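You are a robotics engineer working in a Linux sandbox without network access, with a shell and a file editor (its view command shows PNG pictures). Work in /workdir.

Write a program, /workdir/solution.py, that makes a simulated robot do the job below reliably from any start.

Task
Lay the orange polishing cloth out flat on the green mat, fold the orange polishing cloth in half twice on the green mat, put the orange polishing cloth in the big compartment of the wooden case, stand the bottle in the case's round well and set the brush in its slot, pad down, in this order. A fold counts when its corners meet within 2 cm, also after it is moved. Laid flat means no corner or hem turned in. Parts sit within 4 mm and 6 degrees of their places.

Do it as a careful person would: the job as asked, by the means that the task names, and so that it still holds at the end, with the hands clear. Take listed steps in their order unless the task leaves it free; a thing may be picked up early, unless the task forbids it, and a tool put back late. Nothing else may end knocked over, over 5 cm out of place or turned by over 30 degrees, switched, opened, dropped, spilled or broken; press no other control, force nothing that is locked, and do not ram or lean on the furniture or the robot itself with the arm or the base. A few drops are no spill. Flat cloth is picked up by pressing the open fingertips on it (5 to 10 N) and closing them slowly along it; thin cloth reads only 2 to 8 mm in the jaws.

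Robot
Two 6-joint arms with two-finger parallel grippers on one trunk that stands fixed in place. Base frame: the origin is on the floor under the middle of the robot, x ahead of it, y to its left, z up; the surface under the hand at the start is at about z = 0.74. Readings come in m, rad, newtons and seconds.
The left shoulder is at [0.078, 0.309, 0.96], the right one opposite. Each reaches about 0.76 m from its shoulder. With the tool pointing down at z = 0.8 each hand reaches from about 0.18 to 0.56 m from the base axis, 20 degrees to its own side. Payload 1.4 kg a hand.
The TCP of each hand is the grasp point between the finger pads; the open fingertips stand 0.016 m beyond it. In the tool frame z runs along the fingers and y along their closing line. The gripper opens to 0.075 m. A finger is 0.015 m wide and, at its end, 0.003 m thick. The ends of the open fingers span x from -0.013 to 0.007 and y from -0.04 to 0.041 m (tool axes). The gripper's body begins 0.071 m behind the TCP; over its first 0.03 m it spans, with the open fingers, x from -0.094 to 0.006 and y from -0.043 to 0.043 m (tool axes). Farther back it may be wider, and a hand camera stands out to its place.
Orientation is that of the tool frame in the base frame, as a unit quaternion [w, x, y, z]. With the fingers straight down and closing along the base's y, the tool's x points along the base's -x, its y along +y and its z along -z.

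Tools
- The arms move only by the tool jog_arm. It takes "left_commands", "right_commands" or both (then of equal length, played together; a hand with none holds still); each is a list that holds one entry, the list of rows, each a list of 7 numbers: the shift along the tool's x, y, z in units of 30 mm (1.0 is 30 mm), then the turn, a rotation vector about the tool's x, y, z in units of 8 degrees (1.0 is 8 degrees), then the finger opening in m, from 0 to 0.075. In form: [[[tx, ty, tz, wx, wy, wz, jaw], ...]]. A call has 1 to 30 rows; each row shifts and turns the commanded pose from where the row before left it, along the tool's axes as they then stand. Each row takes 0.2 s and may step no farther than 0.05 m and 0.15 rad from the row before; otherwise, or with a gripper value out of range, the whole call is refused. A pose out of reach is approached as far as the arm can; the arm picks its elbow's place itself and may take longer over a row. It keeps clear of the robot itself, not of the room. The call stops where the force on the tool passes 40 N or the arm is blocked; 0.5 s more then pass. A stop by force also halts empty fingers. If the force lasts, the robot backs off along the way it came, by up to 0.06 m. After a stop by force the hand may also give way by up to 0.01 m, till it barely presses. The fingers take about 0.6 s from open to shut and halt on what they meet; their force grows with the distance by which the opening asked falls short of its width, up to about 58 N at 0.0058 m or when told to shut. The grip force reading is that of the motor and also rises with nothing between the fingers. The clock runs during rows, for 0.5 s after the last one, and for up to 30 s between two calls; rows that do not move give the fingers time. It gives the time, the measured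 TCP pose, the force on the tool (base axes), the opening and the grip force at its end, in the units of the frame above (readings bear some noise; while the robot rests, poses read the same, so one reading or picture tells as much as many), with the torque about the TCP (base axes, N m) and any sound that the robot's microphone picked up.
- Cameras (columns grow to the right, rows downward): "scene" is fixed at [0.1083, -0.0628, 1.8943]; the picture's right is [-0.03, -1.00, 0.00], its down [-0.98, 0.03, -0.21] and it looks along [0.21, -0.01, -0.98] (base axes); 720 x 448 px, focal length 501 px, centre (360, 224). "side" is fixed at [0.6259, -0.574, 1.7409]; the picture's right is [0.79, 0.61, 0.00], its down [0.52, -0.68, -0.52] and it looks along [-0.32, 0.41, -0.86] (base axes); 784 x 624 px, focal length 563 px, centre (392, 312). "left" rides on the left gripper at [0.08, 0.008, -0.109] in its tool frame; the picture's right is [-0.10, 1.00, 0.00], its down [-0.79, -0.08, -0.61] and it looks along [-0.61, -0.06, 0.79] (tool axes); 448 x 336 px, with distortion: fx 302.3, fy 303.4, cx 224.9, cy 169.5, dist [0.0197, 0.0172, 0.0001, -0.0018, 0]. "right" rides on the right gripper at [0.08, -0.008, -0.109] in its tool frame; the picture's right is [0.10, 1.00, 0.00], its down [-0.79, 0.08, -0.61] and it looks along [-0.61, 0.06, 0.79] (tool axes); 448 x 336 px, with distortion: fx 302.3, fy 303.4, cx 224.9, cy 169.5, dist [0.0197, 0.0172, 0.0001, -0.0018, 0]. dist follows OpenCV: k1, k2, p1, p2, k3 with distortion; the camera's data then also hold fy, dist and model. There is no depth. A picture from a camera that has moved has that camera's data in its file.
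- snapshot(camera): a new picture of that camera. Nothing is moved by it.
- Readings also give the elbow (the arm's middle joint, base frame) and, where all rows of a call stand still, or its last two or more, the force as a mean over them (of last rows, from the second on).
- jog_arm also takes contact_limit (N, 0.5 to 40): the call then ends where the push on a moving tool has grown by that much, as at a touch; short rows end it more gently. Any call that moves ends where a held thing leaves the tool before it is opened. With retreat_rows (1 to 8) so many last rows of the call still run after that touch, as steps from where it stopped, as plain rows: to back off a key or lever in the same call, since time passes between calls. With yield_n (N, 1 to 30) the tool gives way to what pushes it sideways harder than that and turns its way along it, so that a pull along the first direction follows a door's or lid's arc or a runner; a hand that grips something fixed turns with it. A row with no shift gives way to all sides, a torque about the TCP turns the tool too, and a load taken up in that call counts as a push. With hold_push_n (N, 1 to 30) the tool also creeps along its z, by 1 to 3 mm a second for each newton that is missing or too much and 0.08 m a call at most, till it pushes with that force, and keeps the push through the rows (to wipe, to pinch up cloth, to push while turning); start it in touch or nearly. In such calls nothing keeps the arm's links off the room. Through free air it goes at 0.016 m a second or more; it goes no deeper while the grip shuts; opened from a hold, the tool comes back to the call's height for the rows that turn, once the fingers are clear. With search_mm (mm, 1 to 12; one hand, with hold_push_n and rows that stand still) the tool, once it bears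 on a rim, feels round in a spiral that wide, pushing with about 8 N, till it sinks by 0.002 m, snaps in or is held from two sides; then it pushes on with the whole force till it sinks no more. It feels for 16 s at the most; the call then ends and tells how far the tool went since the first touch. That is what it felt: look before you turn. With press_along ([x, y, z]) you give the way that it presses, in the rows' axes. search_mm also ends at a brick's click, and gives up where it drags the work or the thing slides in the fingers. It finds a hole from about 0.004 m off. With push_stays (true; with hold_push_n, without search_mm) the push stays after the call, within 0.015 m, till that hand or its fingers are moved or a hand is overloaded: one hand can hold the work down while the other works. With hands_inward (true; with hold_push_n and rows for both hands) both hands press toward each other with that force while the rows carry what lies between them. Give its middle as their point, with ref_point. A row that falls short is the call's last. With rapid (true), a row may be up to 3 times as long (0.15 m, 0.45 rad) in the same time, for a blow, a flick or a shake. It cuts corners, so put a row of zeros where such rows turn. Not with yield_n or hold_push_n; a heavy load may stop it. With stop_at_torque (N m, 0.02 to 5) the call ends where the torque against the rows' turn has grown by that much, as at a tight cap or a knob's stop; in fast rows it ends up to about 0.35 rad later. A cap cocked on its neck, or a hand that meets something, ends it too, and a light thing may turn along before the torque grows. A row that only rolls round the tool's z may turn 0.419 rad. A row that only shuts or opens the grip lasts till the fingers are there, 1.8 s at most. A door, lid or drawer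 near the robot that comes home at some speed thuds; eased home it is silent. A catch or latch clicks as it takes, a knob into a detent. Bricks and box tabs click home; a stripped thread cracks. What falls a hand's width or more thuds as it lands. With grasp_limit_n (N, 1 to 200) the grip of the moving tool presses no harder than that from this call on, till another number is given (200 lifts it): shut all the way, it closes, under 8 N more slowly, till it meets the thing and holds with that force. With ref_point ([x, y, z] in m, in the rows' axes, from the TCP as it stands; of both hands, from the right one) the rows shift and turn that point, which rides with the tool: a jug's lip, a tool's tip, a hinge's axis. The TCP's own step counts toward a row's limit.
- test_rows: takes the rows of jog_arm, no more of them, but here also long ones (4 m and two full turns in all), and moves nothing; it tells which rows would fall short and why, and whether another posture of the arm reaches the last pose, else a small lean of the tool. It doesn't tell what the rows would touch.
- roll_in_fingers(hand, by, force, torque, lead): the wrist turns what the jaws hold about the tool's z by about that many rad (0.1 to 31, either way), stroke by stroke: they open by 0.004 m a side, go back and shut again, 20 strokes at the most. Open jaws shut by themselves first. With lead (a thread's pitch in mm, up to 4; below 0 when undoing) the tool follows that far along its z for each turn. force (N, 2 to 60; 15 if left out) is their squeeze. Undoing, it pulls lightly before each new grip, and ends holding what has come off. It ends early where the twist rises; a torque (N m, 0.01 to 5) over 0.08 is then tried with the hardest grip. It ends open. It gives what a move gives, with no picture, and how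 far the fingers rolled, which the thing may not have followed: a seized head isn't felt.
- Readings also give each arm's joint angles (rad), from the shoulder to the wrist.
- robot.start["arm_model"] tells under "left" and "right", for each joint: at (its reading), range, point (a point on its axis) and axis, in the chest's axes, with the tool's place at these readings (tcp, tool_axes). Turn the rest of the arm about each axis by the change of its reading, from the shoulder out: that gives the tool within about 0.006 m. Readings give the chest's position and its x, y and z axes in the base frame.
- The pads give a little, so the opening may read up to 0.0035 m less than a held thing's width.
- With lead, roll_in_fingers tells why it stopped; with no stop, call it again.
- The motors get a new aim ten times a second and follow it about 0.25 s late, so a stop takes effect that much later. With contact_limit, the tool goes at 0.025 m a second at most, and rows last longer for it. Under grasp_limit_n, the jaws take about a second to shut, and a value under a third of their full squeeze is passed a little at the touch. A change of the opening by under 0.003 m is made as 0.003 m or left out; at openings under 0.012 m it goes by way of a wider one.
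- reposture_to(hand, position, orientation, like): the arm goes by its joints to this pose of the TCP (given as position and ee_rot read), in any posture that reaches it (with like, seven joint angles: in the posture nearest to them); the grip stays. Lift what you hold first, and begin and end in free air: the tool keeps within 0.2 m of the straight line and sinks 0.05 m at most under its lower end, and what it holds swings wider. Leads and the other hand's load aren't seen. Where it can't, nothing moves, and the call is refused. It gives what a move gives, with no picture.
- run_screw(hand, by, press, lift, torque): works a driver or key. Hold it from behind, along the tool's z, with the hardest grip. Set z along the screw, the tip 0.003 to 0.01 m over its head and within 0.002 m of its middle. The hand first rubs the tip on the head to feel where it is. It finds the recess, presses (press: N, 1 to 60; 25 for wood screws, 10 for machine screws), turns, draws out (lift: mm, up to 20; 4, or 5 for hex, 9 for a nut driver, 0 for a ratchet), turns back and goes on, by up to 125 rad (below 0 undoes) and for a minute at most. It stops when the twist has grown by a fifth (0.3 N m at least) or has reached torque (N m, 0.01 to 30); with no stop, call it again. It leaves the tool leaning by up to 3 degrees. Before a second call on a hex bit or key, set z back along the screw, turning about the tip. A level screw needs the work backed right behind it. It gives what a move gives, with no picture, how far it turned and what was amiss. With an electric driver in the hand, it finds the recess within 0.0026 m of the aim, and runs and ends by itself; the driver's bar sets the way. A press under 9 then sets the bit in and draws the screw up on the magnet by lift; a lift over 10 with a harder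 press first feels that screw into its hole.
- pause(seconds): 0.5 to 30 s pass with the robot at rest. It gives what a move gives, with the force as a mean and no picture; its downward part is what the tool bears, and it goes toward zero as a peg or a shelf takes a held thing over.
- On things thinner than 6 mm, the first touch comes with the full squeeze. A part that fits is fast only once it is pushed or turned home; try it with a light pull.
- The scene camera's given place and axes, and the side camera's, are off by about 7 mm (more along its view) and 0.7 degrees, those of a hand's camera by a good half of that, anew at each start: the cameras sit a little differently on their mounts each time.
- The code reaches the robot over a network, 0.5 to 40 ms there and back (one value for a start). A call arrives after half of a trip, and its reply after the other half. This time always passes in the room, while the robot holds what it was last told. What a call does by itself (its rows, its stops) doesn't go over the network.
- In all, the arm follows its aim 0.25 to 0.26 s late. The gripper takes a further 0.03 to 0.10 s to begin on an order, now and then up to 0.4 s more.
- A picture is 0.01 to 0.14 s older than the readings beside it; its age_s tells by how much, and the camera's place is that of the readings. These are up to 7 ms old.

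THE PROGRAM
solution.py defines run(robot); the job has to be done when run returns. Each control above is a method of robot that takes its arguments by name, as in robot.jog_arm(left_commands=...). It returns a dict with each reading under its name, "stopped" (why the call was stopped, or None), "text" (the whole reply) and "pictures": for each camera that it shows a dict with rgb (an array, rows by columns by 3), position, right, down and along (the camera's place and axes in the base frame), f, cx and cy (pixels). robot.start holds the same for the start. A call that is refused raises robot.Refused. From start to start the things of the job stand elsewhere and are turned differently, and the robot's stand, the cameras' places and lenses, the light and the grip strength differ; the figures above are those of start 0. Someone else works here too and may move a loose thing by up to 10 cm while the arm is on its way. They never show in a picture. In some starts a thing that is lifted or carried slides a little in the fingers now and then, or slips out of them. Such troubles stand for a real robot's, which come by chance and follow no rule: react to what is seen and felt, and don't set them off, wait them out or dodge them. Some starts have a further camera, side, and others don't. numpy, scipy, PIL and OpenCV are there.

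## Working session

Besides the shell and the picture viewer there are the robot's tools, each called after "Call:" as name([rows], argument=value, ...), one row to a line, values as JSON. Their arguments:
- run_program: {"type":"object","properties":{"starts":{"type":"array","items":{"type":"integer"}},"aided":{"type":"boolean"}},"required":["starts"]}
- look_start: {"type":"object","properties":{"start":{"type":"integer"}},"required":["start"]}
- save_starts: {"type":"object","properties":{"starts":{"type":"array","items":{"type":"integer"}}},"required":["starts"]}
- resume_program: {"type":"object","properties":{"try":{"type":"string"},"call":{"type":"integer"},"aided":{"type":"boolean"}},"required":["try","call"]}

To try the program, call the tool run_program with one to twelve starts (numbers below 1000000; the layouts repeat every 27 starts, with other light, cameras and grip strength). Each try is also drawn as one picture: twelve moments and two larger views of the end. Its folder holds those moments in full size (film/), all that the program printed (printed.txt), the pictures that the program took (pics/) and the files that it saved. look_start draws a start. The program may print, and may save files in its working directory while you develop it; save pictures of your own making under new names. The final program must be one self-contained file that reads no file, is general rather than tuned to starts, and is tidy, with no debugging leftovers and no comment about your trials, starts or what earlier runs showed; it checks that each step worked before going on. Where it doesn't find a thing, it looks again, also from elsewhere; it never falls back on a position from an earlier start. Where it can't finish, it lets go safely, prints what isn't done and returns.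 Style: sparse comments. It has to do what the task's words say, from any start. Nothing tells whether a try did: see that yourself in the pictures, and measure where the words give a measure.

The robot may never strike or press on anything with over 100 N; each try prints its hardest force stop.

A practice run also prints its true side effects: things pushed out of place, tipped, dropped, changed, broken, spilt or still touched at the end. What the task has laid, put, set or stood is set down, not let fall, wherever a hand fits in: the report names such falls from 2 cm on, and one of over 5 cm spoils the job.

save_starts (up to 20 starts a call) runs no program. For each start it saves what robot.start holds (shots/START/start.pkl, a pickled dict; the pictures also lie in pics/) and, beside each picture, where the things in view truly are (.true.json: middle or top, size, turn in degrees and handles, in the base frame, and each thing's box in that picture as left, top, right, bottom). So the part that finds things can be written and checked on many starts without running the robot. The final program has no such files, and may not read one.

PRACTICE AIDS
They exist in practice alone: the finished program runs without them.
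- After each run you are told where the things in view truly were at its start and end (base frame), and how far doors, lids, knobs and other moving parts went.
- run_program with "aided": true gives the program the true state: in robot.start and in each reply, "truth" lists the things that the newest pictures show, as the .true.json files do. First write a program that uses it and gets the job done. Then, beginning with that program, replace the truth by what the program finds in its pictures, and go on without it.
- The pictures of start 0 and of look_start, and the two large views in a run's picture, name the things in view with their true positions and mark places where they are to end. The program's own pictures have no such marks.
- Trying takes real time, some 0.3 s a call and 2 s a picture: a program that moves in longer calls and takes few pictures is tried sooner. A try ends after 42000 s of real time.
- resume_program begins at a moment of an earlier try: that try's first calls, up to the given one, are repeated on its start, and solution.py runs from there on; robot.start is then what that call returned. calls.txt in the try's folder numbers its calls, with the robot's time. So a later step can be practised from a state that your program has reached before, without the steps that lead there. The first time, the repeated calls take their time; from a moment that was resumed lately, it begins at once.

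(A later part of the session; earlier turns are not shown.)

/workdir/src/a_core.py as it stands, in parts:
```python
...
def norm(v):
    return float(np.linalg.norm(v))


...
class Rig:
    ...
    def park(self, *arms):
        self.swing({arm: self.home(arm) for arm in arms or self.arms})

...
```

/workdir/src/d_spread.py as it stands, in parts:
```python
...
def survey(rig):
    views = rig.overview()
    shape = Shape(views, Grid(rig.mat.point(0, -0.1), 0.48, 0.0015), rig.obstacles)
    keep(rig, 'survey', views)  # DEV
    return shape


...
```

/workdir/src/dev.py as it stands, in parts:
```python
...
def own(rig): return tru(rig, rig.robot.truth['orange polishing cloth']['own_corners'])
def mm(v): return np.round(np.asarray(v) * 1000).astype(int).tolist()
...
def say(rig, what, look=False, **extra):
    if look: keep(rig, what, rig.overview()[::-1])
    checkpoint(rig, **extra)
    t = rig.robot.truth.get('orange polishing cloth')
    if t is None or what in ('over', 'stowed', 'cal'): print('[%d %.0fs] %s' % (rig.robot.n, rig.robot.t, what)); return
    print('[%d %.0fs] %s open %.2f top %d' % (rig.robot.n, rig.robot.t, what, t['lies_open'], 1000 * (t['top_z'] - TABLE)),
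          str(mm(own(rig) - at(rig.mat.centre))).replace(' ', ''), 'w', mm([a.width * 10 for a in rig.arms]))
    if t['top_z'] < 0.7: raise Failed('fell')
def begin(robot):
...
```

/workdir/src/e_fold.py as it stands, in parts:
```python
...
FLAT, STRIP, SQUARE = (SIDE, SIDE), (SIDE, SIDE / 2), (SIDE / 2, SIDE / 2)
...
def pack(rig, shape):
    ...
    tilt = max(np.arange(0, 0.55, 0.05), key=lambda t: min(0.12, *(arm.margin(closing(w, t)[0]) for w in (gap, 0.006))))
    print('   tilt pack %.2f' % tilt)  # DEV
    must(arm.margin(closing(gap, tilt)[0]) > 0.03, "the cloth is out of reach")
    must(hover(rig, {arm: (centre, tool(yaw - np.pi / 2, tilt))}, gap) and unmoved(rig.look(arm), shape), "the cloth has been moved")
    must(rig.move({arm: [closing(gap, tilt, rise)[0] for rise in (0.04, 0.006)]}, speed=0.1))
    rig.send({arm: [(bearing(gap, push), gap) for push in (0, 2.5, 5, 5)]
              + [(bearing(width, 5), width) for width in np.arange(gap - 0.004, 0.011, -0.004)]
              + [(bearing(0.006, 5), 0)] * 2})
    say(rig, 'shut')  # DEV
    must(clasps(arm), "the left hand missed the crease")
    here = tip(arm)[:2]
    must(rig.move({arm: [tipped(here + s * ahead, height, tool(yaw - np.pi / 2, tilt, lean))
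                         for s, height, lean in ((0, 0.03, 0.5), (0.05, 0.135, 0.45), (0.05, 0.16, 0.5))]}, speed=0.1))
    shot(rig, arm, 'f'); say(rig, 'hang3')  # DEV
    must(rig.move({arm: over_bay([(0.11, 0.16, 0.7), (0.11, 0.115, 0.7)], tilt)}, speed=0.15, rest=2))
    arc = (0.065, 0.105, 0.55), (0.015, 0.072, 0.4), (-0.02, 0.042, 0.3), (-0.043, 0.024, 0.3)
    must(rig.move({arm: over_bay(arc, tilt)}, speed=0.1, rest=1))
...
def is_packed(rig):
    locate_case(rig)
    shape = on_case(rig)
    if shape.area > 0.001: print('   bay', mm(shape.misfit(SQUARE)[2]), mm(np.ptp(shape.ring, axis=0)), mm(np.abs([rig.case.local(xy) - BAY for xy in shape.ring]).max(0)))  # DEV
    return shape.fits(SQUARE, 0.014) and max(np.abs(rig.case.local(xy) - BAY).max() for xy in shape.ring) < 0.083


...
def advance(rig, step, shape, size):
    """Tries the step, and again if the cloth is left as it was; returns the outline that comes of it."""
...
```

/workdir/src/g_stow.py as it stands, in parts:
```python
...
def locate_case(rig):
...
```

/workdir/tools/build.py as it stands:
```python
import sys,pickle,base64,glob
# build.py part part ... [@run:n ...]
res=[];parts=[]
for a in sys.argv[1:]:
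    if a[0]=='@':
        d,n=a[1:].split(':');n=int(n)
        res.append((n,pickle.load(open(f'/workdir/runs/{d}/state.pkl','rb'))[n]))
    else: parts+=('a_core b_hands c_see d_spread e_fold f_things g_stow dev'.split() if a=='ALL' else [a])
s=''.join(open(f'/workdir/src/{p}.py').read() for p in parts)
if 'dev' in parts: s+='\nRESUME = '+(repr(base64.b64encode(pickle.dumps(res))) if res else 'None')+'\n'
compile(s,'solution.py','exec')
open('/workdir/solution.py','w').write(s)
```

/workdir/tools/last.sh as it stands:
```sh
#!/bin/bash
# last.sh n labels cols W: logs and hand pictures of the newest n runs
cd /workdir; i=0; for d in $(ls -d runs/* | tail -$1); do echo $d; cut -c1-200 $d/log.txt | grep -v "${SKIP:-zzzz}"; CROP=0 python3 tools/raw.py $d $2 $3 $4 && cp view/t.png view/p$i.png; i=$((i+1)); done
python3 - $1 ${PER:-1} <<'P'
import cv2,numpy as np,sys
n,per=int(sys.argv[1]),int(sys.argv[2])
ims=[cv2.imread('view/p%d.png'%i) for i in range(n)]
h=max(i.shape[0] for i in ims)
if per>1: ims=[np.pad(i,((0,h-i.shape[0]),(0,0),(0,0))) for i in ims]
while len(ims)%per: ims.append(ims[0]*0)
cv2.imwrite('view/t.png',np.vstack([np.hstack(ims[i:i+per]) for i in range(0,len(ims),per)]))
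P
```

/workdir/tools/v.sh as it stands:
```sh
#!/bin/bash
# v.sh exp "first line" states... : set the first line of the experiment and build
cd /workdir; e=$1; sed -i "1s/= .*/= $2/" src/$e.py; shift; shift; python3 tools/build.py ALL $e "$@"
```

Call:
resume_program(try="088_start11", call=163, aided=true)

```text
start 11: the program ran to its end; ended at 310 s after 30 calls; force stops 0; side effects: none; picture: runs/103_start11/film.png
truly, at the start (base frame, m): orange polishing cloth middle [0.415, -0.523, 0.706], its own corners [[0.407, -0.431, 0.752], [0.432, -0.469, 0.741], [0.438, -0.526, 0.598], [0.376, -0.551, 0.62]], 15% lying open; green mat top [0.475, -0.105, 0.74], turned -90.0 degrees; big compartment of the wooden case top [0.435, 0.248, 0.75], turned -90.0 degrees; cleaner bottle middle [0.444, 0.488, 0.789], turned -121.0 degrees; record brush middle [0.399, 0.382, 0.76], turned -81.0 degrees; cleaning job tray middle [0.435, 0.26, 0.747], turned -90.0 degrees; wooden case middle [0.435, 0.218, 0.758], turned -90.0 degrees
truly, at the end (base frame, m): orange polishing cloth middle [0.402, -0.108, 0.747], its own corners [[0.461, -0.047, 0.753], [0.452, -0.049, 0.741], [0.465, -0.054, 0.742], [0.465, -0.057, 0.747]], 26% lying open; green mat top [0.475, -0.105, 0.74], turned -90.0 degrees; big compartment of the wooden case top [0.435, 0.248, 0.75], turned -90.0 degrees; cleaner bottle middle [0.444, 0.488, 0.789], turned -121.0 degrees; record brush middle [0.399, 0.382, 0.76], turned -81.0 degrees; cleaning job tray middle [0.435, 0.26, 0.747], turned -90.0 degrees; wooden case middle [0.435, 0.218, 0.758], turned -90.0 degrees; channel one fader middle [0.434, -0.747, 0.789], slid to 0.0 (shut 0.0, open 0.07); channel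 two fader middle [0.431, -0.778, 0.789], slid to 0.008 (shut 0.0, open 0.07)
truly, parts that move: channel one fader slides from 0 (shut) to 70 (open) mm: 0 at the start, 0 to 0 on the way, 0 at the end; channel two fader slides from 0 (shut) to 70 (open) mm: 8 at the start, 8 to 8 on the way, 8 at the end; channel three fader slides from 0 (shut) to 70 (open) mm: 4 at the start, 4 to 4 on the way, 4 at the end
```

Call:
resume_program(try="089_start8", call=172, aided=true)

```text
start 8: the program ran to its end; ended at 343 s after 30 calls; force stops 0; side effects: none; picture: runs/104_start8/film.png
truly, at the start (base frame, m): orange polishing cloth middle [0.462, -0.385, 0.754], its own corners [[0.44, -0.281, 0.741], [0.469, -0.356, 0.741], [0.56, -0.476, 0.741], [0.374, -0.395, 0.741]], 35% lying open; green mat top [0.425, -0.055, 0.74], turned -90.0 degrees; big compartment of the wooden case top [0.385, 0.298, 0.75], turned -90.0 degrees; cleaner bottle middle [0.453, 0.543, 0.789], turned -13.0 degrees; record brush middle [0.349, 0.432, 0.76], turned -81.0 degrees; cleaning job tray middle [0.385, 0.31, 0.747], turned -90.0 degrees; wooden case middle [0.385, 0.268, 0.758], turned -90.0 degrees
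truly, at the end (base frame, m): orange polishing cloth middle [0.405, -0.089, 0.744], its own corners [[0.466, -0.029, 0.741], [0.452, -0.025, 0.741], [0.461, -0.029, 0.743], [0.468, -0.029, 0.742]], 26% lying open; green mat top [0.425, -0.055, 0.74], turned -90.0 degrees; big compartment of the wooden case top [0.385, 0.298, 0.75], turned -90.0 degrees; cleaner bottle middle [0.453, 0.543, 0.789], turned -13.0 degrees; record brush middle [0.349, 0.432, 0.76], turned -81.0 degrees; cleaning job tray middle [0.385, 0.31, 0.747], turned -90.0 degrees; wooden case middle [0.385, 0.268, 0.758], turned -90.0 degrees; channel one fader middle [0.384, -0.697, 0.789], slid to 0.0 (shut 0.0, open 0.07); channel two fader middle [0.381, -0.728, 0.789], slid to 0.008 (shut 0.0, open 0.07); channel three fader middle [0.366, -0.755, 0.789], slid to 0.004 (shut 0.0, open 0.07); channel four fader middle [0.351, -0.781, 0.789], slid to 0.0 (shut 0.0, open 0.07); channel five fader middle [0.347, -0.812, 0.789], slid to 0.008 (shut 0.0, open 0.07)
truly, parts that move: channel one fader slides from 0 (shut) to 70 (open) mm: 0 at the start, 0 to 0 on the way, 0 at the end; channel two fader slides from 0 (shut) to 70 (open) mm: 8 at the start, 8 to 8 on the way, 8 at the end; channel three fader slides from 0 (shut) to 70 (open) mm: 4 at the start, 4 to 4 on the way, 4 at the end; channel four fader slides from 0 (shut) to 70 (open) mm: 0 at the start, 0 to 0 on the way, 0 at the end; channel five fader slides from 0 (shut) to 70 (open) mm: 8 at the start, 8 to 8 on the way, 8 at the end
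```

Call:
resume_program(try="077_start0", call=120, aided=true)

```text
start 0: the program ran to its end; ended at 236 s after 30 calls; force stops 0; side effects: none; picture: runs/105_start0/film.png
truly, at the start (base frame, m): orange polishing cloth middle [0.447, -0.444, 0.756], its own corners [[0.411, -0.342, 0.741], [0.452, -0.416, 0.741], [0.53, -0.51, 0.741], [0.487, -0.414, 0.741]], 26% lying open; green mat top [0.475, -0.155, 0.74], turned -90.0 degrees; big compartment of the wooden case top [0.435, 0.198, 0.75], turned -90.0 degrees; cleaner bottle middle [0.5, 0.435, 0.789], turned -43.0 degrees; record brush middle [0.399, 0.332, 0.76], turned -81.0 degrees; cleaning job tray middle [0.435, 0.21, 0.747], turned -90.0 degrees; wooden case middle [0.435, 0.168, 0.758], turned -90.0 degrees
truly, at the end (base frame, m): orange polishing cloth middle [0.419, -0.099, 0.744], its own corners [[0.479, -0.039, 0.743], [0.478, -0.036, 0.744], [0.469, -0.032, 0.754], [0.464, -0.039, 0.741]], 27% lying open; green mat top [0.475, -0.155, 0.74], turned -90.0 degrees; big compartment of the wooden case top [0.435, 0.198, 0.75], turned -90.0 degrees; cleaner bottle middle [0.5, 0.435, 0.789], turned -43.0 degrees; record brush middle [0.399, 0.332, 0.76], turned -81.0 degrees; cleaning job tray middle [0.435, 0.21, 0.747], turned -90.0 degrees; wooden case middle [0.435, 0.168, 0.758], turned -90.0 degrees
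truly, parts that move: channel one fader slides from 0 (shut) to 70 (open) mm: 0 at the start, 0 to 0 on the way, 0 at the end
```

```bash
cd /workdir && SKIP='unmoved\|tool\|extents\|down2\|fold_twice \[\|start open' tools/last.sh 3 f 7 270
```

```text
runs/103_start11
  [172] begun    [[11,-3],[11,-2],[-12,-3],[-12,-3]] w [490, 19] [[-2, 3, 1], [3, -1, 3]]
  [177] lift     [[23,-13],[24,-11],[-35,-12],[-35,-10]] w [749, 19] [[2, -37, 36], [0, -3, 57]]
   apart 19
  [179] shut     [[44,-7],[44,-4],[-45,-10],[-48,-9]] w [26, 19] [[0, -39, 37], [0, -3, 57]]
[181 290s] hang2 open 0.11 top 155 [[88,53,32],[56,52,26],[59,54,19],[74,55,24]] w [26, 19]
[193 310s] SPREAD 16 open 0.26 top 30 [[-14,58,13],[-23,56,1],[-10,51,2],[-10,48,7]] w [237, 240]
runs/104_start8
  [181] begun    [[13,0],[11,-1],[-14,-2],[-13,0]] w [493, 19] [[-2, 4, 0], [1, 0, 3]]
  [186] lift     [[32,-7],[31,-8],[-44,-15],[-41,-13]] w [750, 19] [[3, -42, 39], [-2, 0, 60]]
   apart 19
  [188] shut     [[60,-4],[56,-6],[-48,-18],[-44,-17]] w [25, 19] [[3, -43, 37], [-2, 0, 60]]
[190 322s] hang2 open 0.11 top 159 [[112,15,20],[106,15,27],[125,13,30],[123,15,21]] w [25, 19]
[202 343s] SPREAD 17 open 0.26 top 19 [[41,26,1],[27,30,1],[36,26,3],[43,26,2]] w [236, 239]
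runs/105_start0
  [129] begun    [[15,1],[14,-2],[-9,-5],[-11,-6]] w [479, 23] [[1, 1, 0], [1, 0, 3]]
  [134] lift     [[30,-6],[30,-9],[-34,-9],[-36,-10]] w [749, 23] [[3, -36, 28], [-2, 0, 57]]
   apart 19
  [136] shut     [[53,4],[54,0],[-49,-7],[-55,-6]] w [27, 23] [[3, -37, 31], [-2, 0, 57]]
[138 216s] hang2 open 0.11 top 154 [[95,119,23],[99,118,26],[109,125,39],[86,113,32]] w [27, 23]
[150 236s] SPREAD 16 open 0.27 top 19 [[4,116,3],[3,119,4],[-6,123,14],[-11,116,1]] w [239, 243]
```

View /workdir/view/t.png

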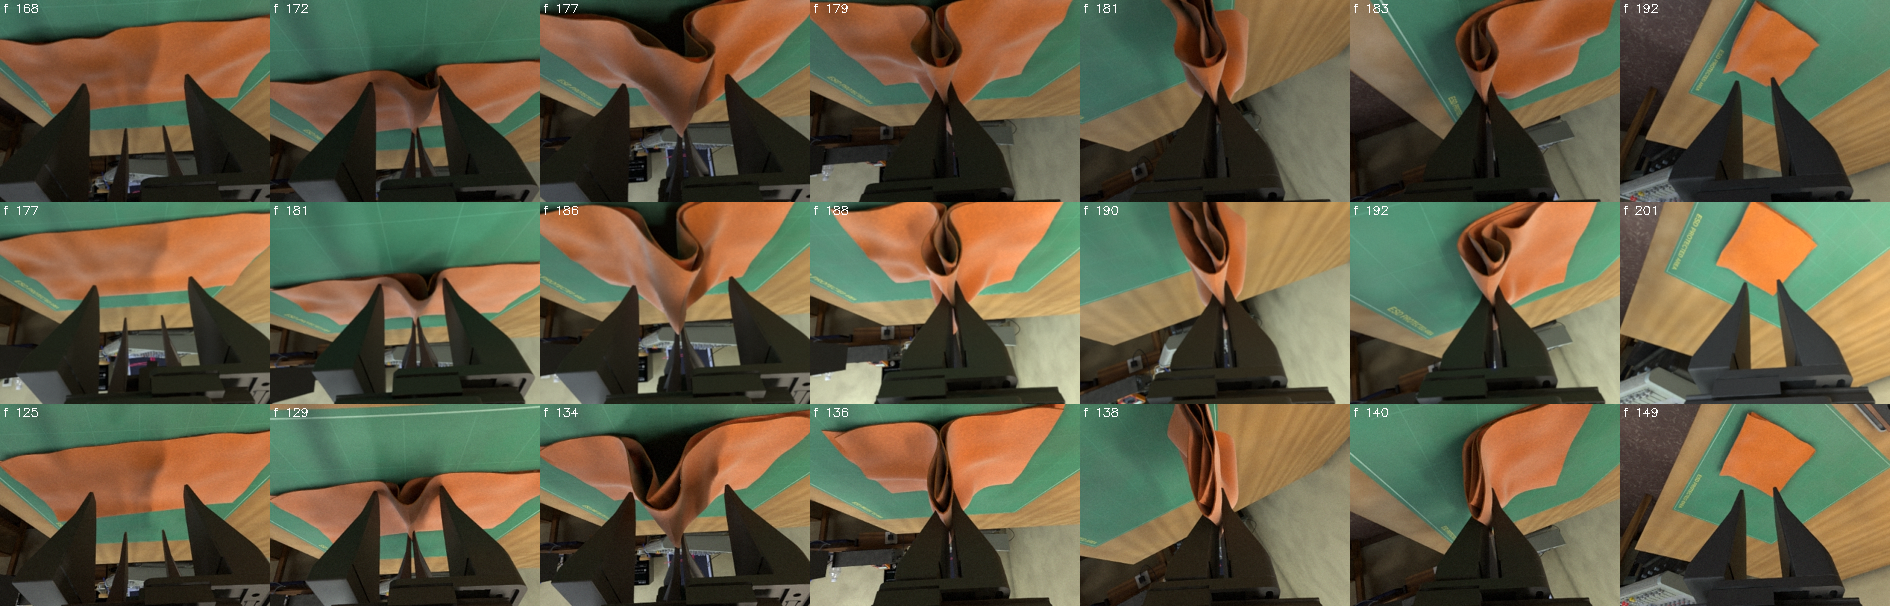

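```bash
cd /workdir && echo "@103_start11:193 @104_start8:202 @105_start0:150" > tools/square.txt; cat > src/exp55.py <<'E'
X = 0
def spreadof(rig):
    c = own(rig); return mm(np.linalg.norm(c[:, None] - c, axis=2).max())
def main(robot):
    global LIMIT
    LIMIT = 3000
    rig = begin(robot)
    locate_case(rig); rig.park()
    advance(rig, pack, survey(rig), SQUARE)
    say(rig, 'PACKED %s %d' % (is_packed(rig), spreadof(rig)))
E
sed -i "s/    say(rig, 'shut')  # DEV/    shot(rig, arm, 'f'); say(rig, 'shut')  # DEV/" src/e_fold.py
tools/v.sh exp55 0 $(cat tools/square.txt)
```

```text
(no output)
```

Call:
resume_program(try="103_start11", call=193, aided=true)

```text
start 11: the program ran to its end; ended at 375 s after 30 calls; force stops 0; side effects: none; picture: runs/106_start11/film.png
truly, at the start (base frame, m): orange polishing cloth middle [0.415, -0.523, 0.706], its own corners [[0.407, -0.431, 0.752], [0.432, -0.469, 0.741], [0.438, -0.526, 0.598], [0.376, -0.551, 0.62]], 15% lying open; green mat top [0.475, -0.105, 0.74], turned -90.0 degrees; big compartment of the wooden case top [0.435, 0.248, 0.75], turned -90.0 degrees; cleaner bottle middle [0.444, 0.488, 0.789], turned -121.0 degrees; record brush middle [0.399, 0.382, 0.76], turned -81.0 degrees; cleaning job tray middle [0.435, 0.26, 0.747], turned -90.0 degrees; wooden case middle [0.435, 0.218, 0.758], turned -90.0 degrees
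truly, at the end (base frame, m): orange polishing cloth middle [0.426, 0.242, 0.757], its own corners [[0.484, 0.307, 0.758], [0.48, 0.263, 0.751], [0.498, 0.285, 0.751], [0.498, 0.288, 0.755]], 27% lying open; green mat top [0.475, -0.105, 0.74], turned -90.0 degrees; big compartment of the wooden case top [0.435, 0.248, 0.75], turned -90.0 degrees; cleaner bottle middle [0.444, 0.488, 0.789], turned -121.0 degrees; record brush middle [0.399, 0.382, 0.76], turned -81.0 degrees; wooden case middle [0.435, 0.218, 0.758], turned -90.0 degrees; cleaning job tray middle [0.435, 0.26, 0.747], turned -90.0 degrees; channel one fader middle [0.434, -0.747, 0.789], slid to 0.0 (shut 0.0, open 0.07); channel two fader middle [0.431, -0.778, 0.789], slid to 0.008 (shut 0.0, open 0.07)
truly, parts that move: channel one fader slides from 0 (shut) to 70 (open) mm: 0 at the start, 0 to 0 on the way, 0 at the end; channel two fader slides from 0 (shut) to 70 (open) mm: 8 at the start, 8 to 8 on the way, 8 at the end; channel three fader slides from 0 (shut) to 70 (open) mm: 4 at the start, 4 to 4 on the way, 4 at the end
```

Call:
resume_program(try="104_start8", call=202, aided=true)

```text
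start 8: the program ran to its end; ended at 412 s after 30 calls; force stops 0; side effects: none; picture: runs/107_start8/film.png
truly, at the start (base frame, m): orange polishing cloth middle [0.462, -0.385, 0.754], its own corners [[0.44, -0.281, 0.741], [0.469, -0.356, 0.741], [0.56, -0.476, 0.741], [0.374, -0.395, 0.741]], 35% lying open; green mat top [0.425, -0.055, 0.74], turned -90.0 degrees; big compartment of the wooden case top [0.385, 0.298, 0.75], turned -90.0 degrees; cleaner bottle middle [0.453, 0.543, 0.789], turned -13.0 degrees; record brush middle [0.349, 0.432, 0.76], turned -81.0 degrees; cleaning job tray middle [0.385, 0.31, 0.747], turned -90.0 degrees; wooden case middle [0.385, 0.268, 0.758], turned -90.0 degrees
truly, at the end (base frame, m): orange polishing cloth middle [0.387, 0.304, 0.753], its own corners [[0.442, 0.37, 0.752], [0.433, 0.367, 0.75], [0.418, 0.379, 0.751], [0.443, 0.372, 0.754]], 28% lying open; green mat top [0.425, -0.055, 0.74], turned -90.0 degrees; big compartment of the wooden case top [0.385, 0.298, 0.75], turned -90.0 degrees; cleaner bottle middle [0.453, 0.543, 0.789], turned -13.0 degrees; record brush middle [0.349, 0.432, 0.76], turned -81.0 degrees; wooden case middle [0.385, 0.268, 0.758], turned -90.0 degrees; cleaning job tray middle [0.385, 0.31, 0.747], turned -90.0 degrees; channel one fader middle [0.384, -0.697, 0.789], slid to 0.0 (shut 0.0, open 0.07); channel two fader middle [0.381, -0.728, 0.789], slid to 0.008 (shut 0.0, open 0.07); channel three fader middle [0.366, -0.755, 0.789], slid to 0.004 (shut 0.0, open 0.07); channel four fader middle [0.351, -0.781, 0.789], slid to 0.0 (shut 0.0, open 0.07); channel five fader middle [0.347, -0.812, 0.789], slid to 0.008 (shut 0.0, open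 0.07)
truly, parts that move: channel one fader slides from 0 (shut) to 70 (open) mm: 0 at the start, 0 to 0 on the way, 0 at the end; channel two fader slides from 0 (shut) to 70 (open) mm: 8 at the start, 8 to 8 on the way, 8 at the end; channel three fader slides from 0 (shut) to 70 (open) mm: 4 at the start, 4 to 4 on the way, 4 at the end; channel four fader slides from 0 (shut) to 70 (open) mm: 0 at the start, 0 to 0 on the way, 0 at the end; channel five fader slides from 0 (shut) to 70 (open) mm: 8 at the start, 8 to 8 on the way, 8 at the end
```

Call:
resume_program(try="105_start0", call=150, aided=true)

```text
start 0: the program ran to its end; ended at 304 s after 30 calls; force stops 0; side effects: none; picture: runs/108_start0/film.png
truly, at the start (base frame, m): orange polishing cloth middle [0.447, -0.444, 0.756], its own corners [[0.411, -0.342, 0.741], [0.452, -0.416, 0.741], [0.53, -0.51, 0.741], [0.487, -0.414, 0.741]], 26% lying open; green mat top [0.475, -0.155, 0.74], turned -90.0 degrees; big compartment of the wooden case top [0.435, 0.198, 0.75], turned -90.0 degrees; cleaner bottle middle [0.5, 0.435, 0.789], turned -43.0 degrees; record brush middle [0.399, 0.332, 0.76], turned -81.0 degrees; cleaning job tray middle [0.435, 0.21, 0.747], turned -90.0 degrees; wooden case middle [0.435, 0.168, 0.758], turned -90.0 degrees
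truly, at the end (base frame, m): orange polishing cloth middle [0.438, 0.204, 0.754], its own corners [[0.493, 0.267, 0.753], [0.491, 0.273, 0.753], [0.482, 0.276, 0.763], [0.487, 0.233, 0.751]], 26% lying open; green mat top [0.475, -0.155, 0.74], turned -90.0 degrees; big compartment of the wooden case top [0.435, 0.198, 0.75], turned -90.0 degrees; cleaner bottle middle [0.5, 0.435, 0.789], turned -43.0 degrees; record brush middle [0.399, 0.332, 0.76], turned -81.0 degrees; wooden case middle [0.435, 0.168, 0.758], turned -90.0 degrees; cleaning job tray middle [0.435, 0.21, 0.747], turned -90.0 degrees
truly, parts that move: channel one fader slides from 0 (shut) to 70 (open) mm: 0 at the start, 0 to 0 on the way, 0 at the end
```

```bash
cd /workdir && SKIP='unmoved\|tool\|extents\|down3\|s. pack' tools/last.sh 3 f,bay 4 400
```

```text
runs/106_start11
   tilt pack 0.15
[205 338s] shut open 0.24 top 32 [[-3,38,14],[-4,35,1],[8,27,2],[5,26,9]] w [48, 240]
[207 341s] hang3 open 0.11 top 187 [[-28,42,60],[-58,11,41],[-42,15,38],[-36,19,42]] w [32, 240]
   bay 10 [139, 147] [74, 81]
[223 375s] PACKED True 45 open 0.27 top 35 [[9,412,18],[5,368,11],[23,390,11],[23,393,15]] w [246, 240]
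runs/107_start8
   tilt pack 0.00
[214 372s] shut open 0.24 top 33 [[12,62,1],[-1,60,1],[4,60,3],[14,63,2]] w [37, 239]
[216 375s] hang3 open 0.09 top 176 [[-22,27,47],[-25,24,53],[-20,34,73],[-11,29,48]] w [25, 239]
   bay 11 [155, 152] [79, 79]
[232 412s] PACKED True 26 open 0.28 top 31 [[17,425,12],[8,422,10],[-7,434,11],[18,427,14]] w [248, 239]
runs/108_start0
   tilt pack 0.15
[162 266s] shut open 0.23 top 39 [[-4,133,3],[-5,136,4],[-13,137,15],[-18,129,1]] w [38, 243]
[164 269s] hang3 open 0.10 top 168 [[-50,88,37],[-48,93,38],[-38,126,60],[-61,74,40]] w [38, 243]
   bay 11 [139, 148] [77, 80]
[180 304s] PACKED True 45 open 0.26 top 30 [[18,422,13],[16,428,13],[7,431,23],[12,388,11]] w [243, 243]
```

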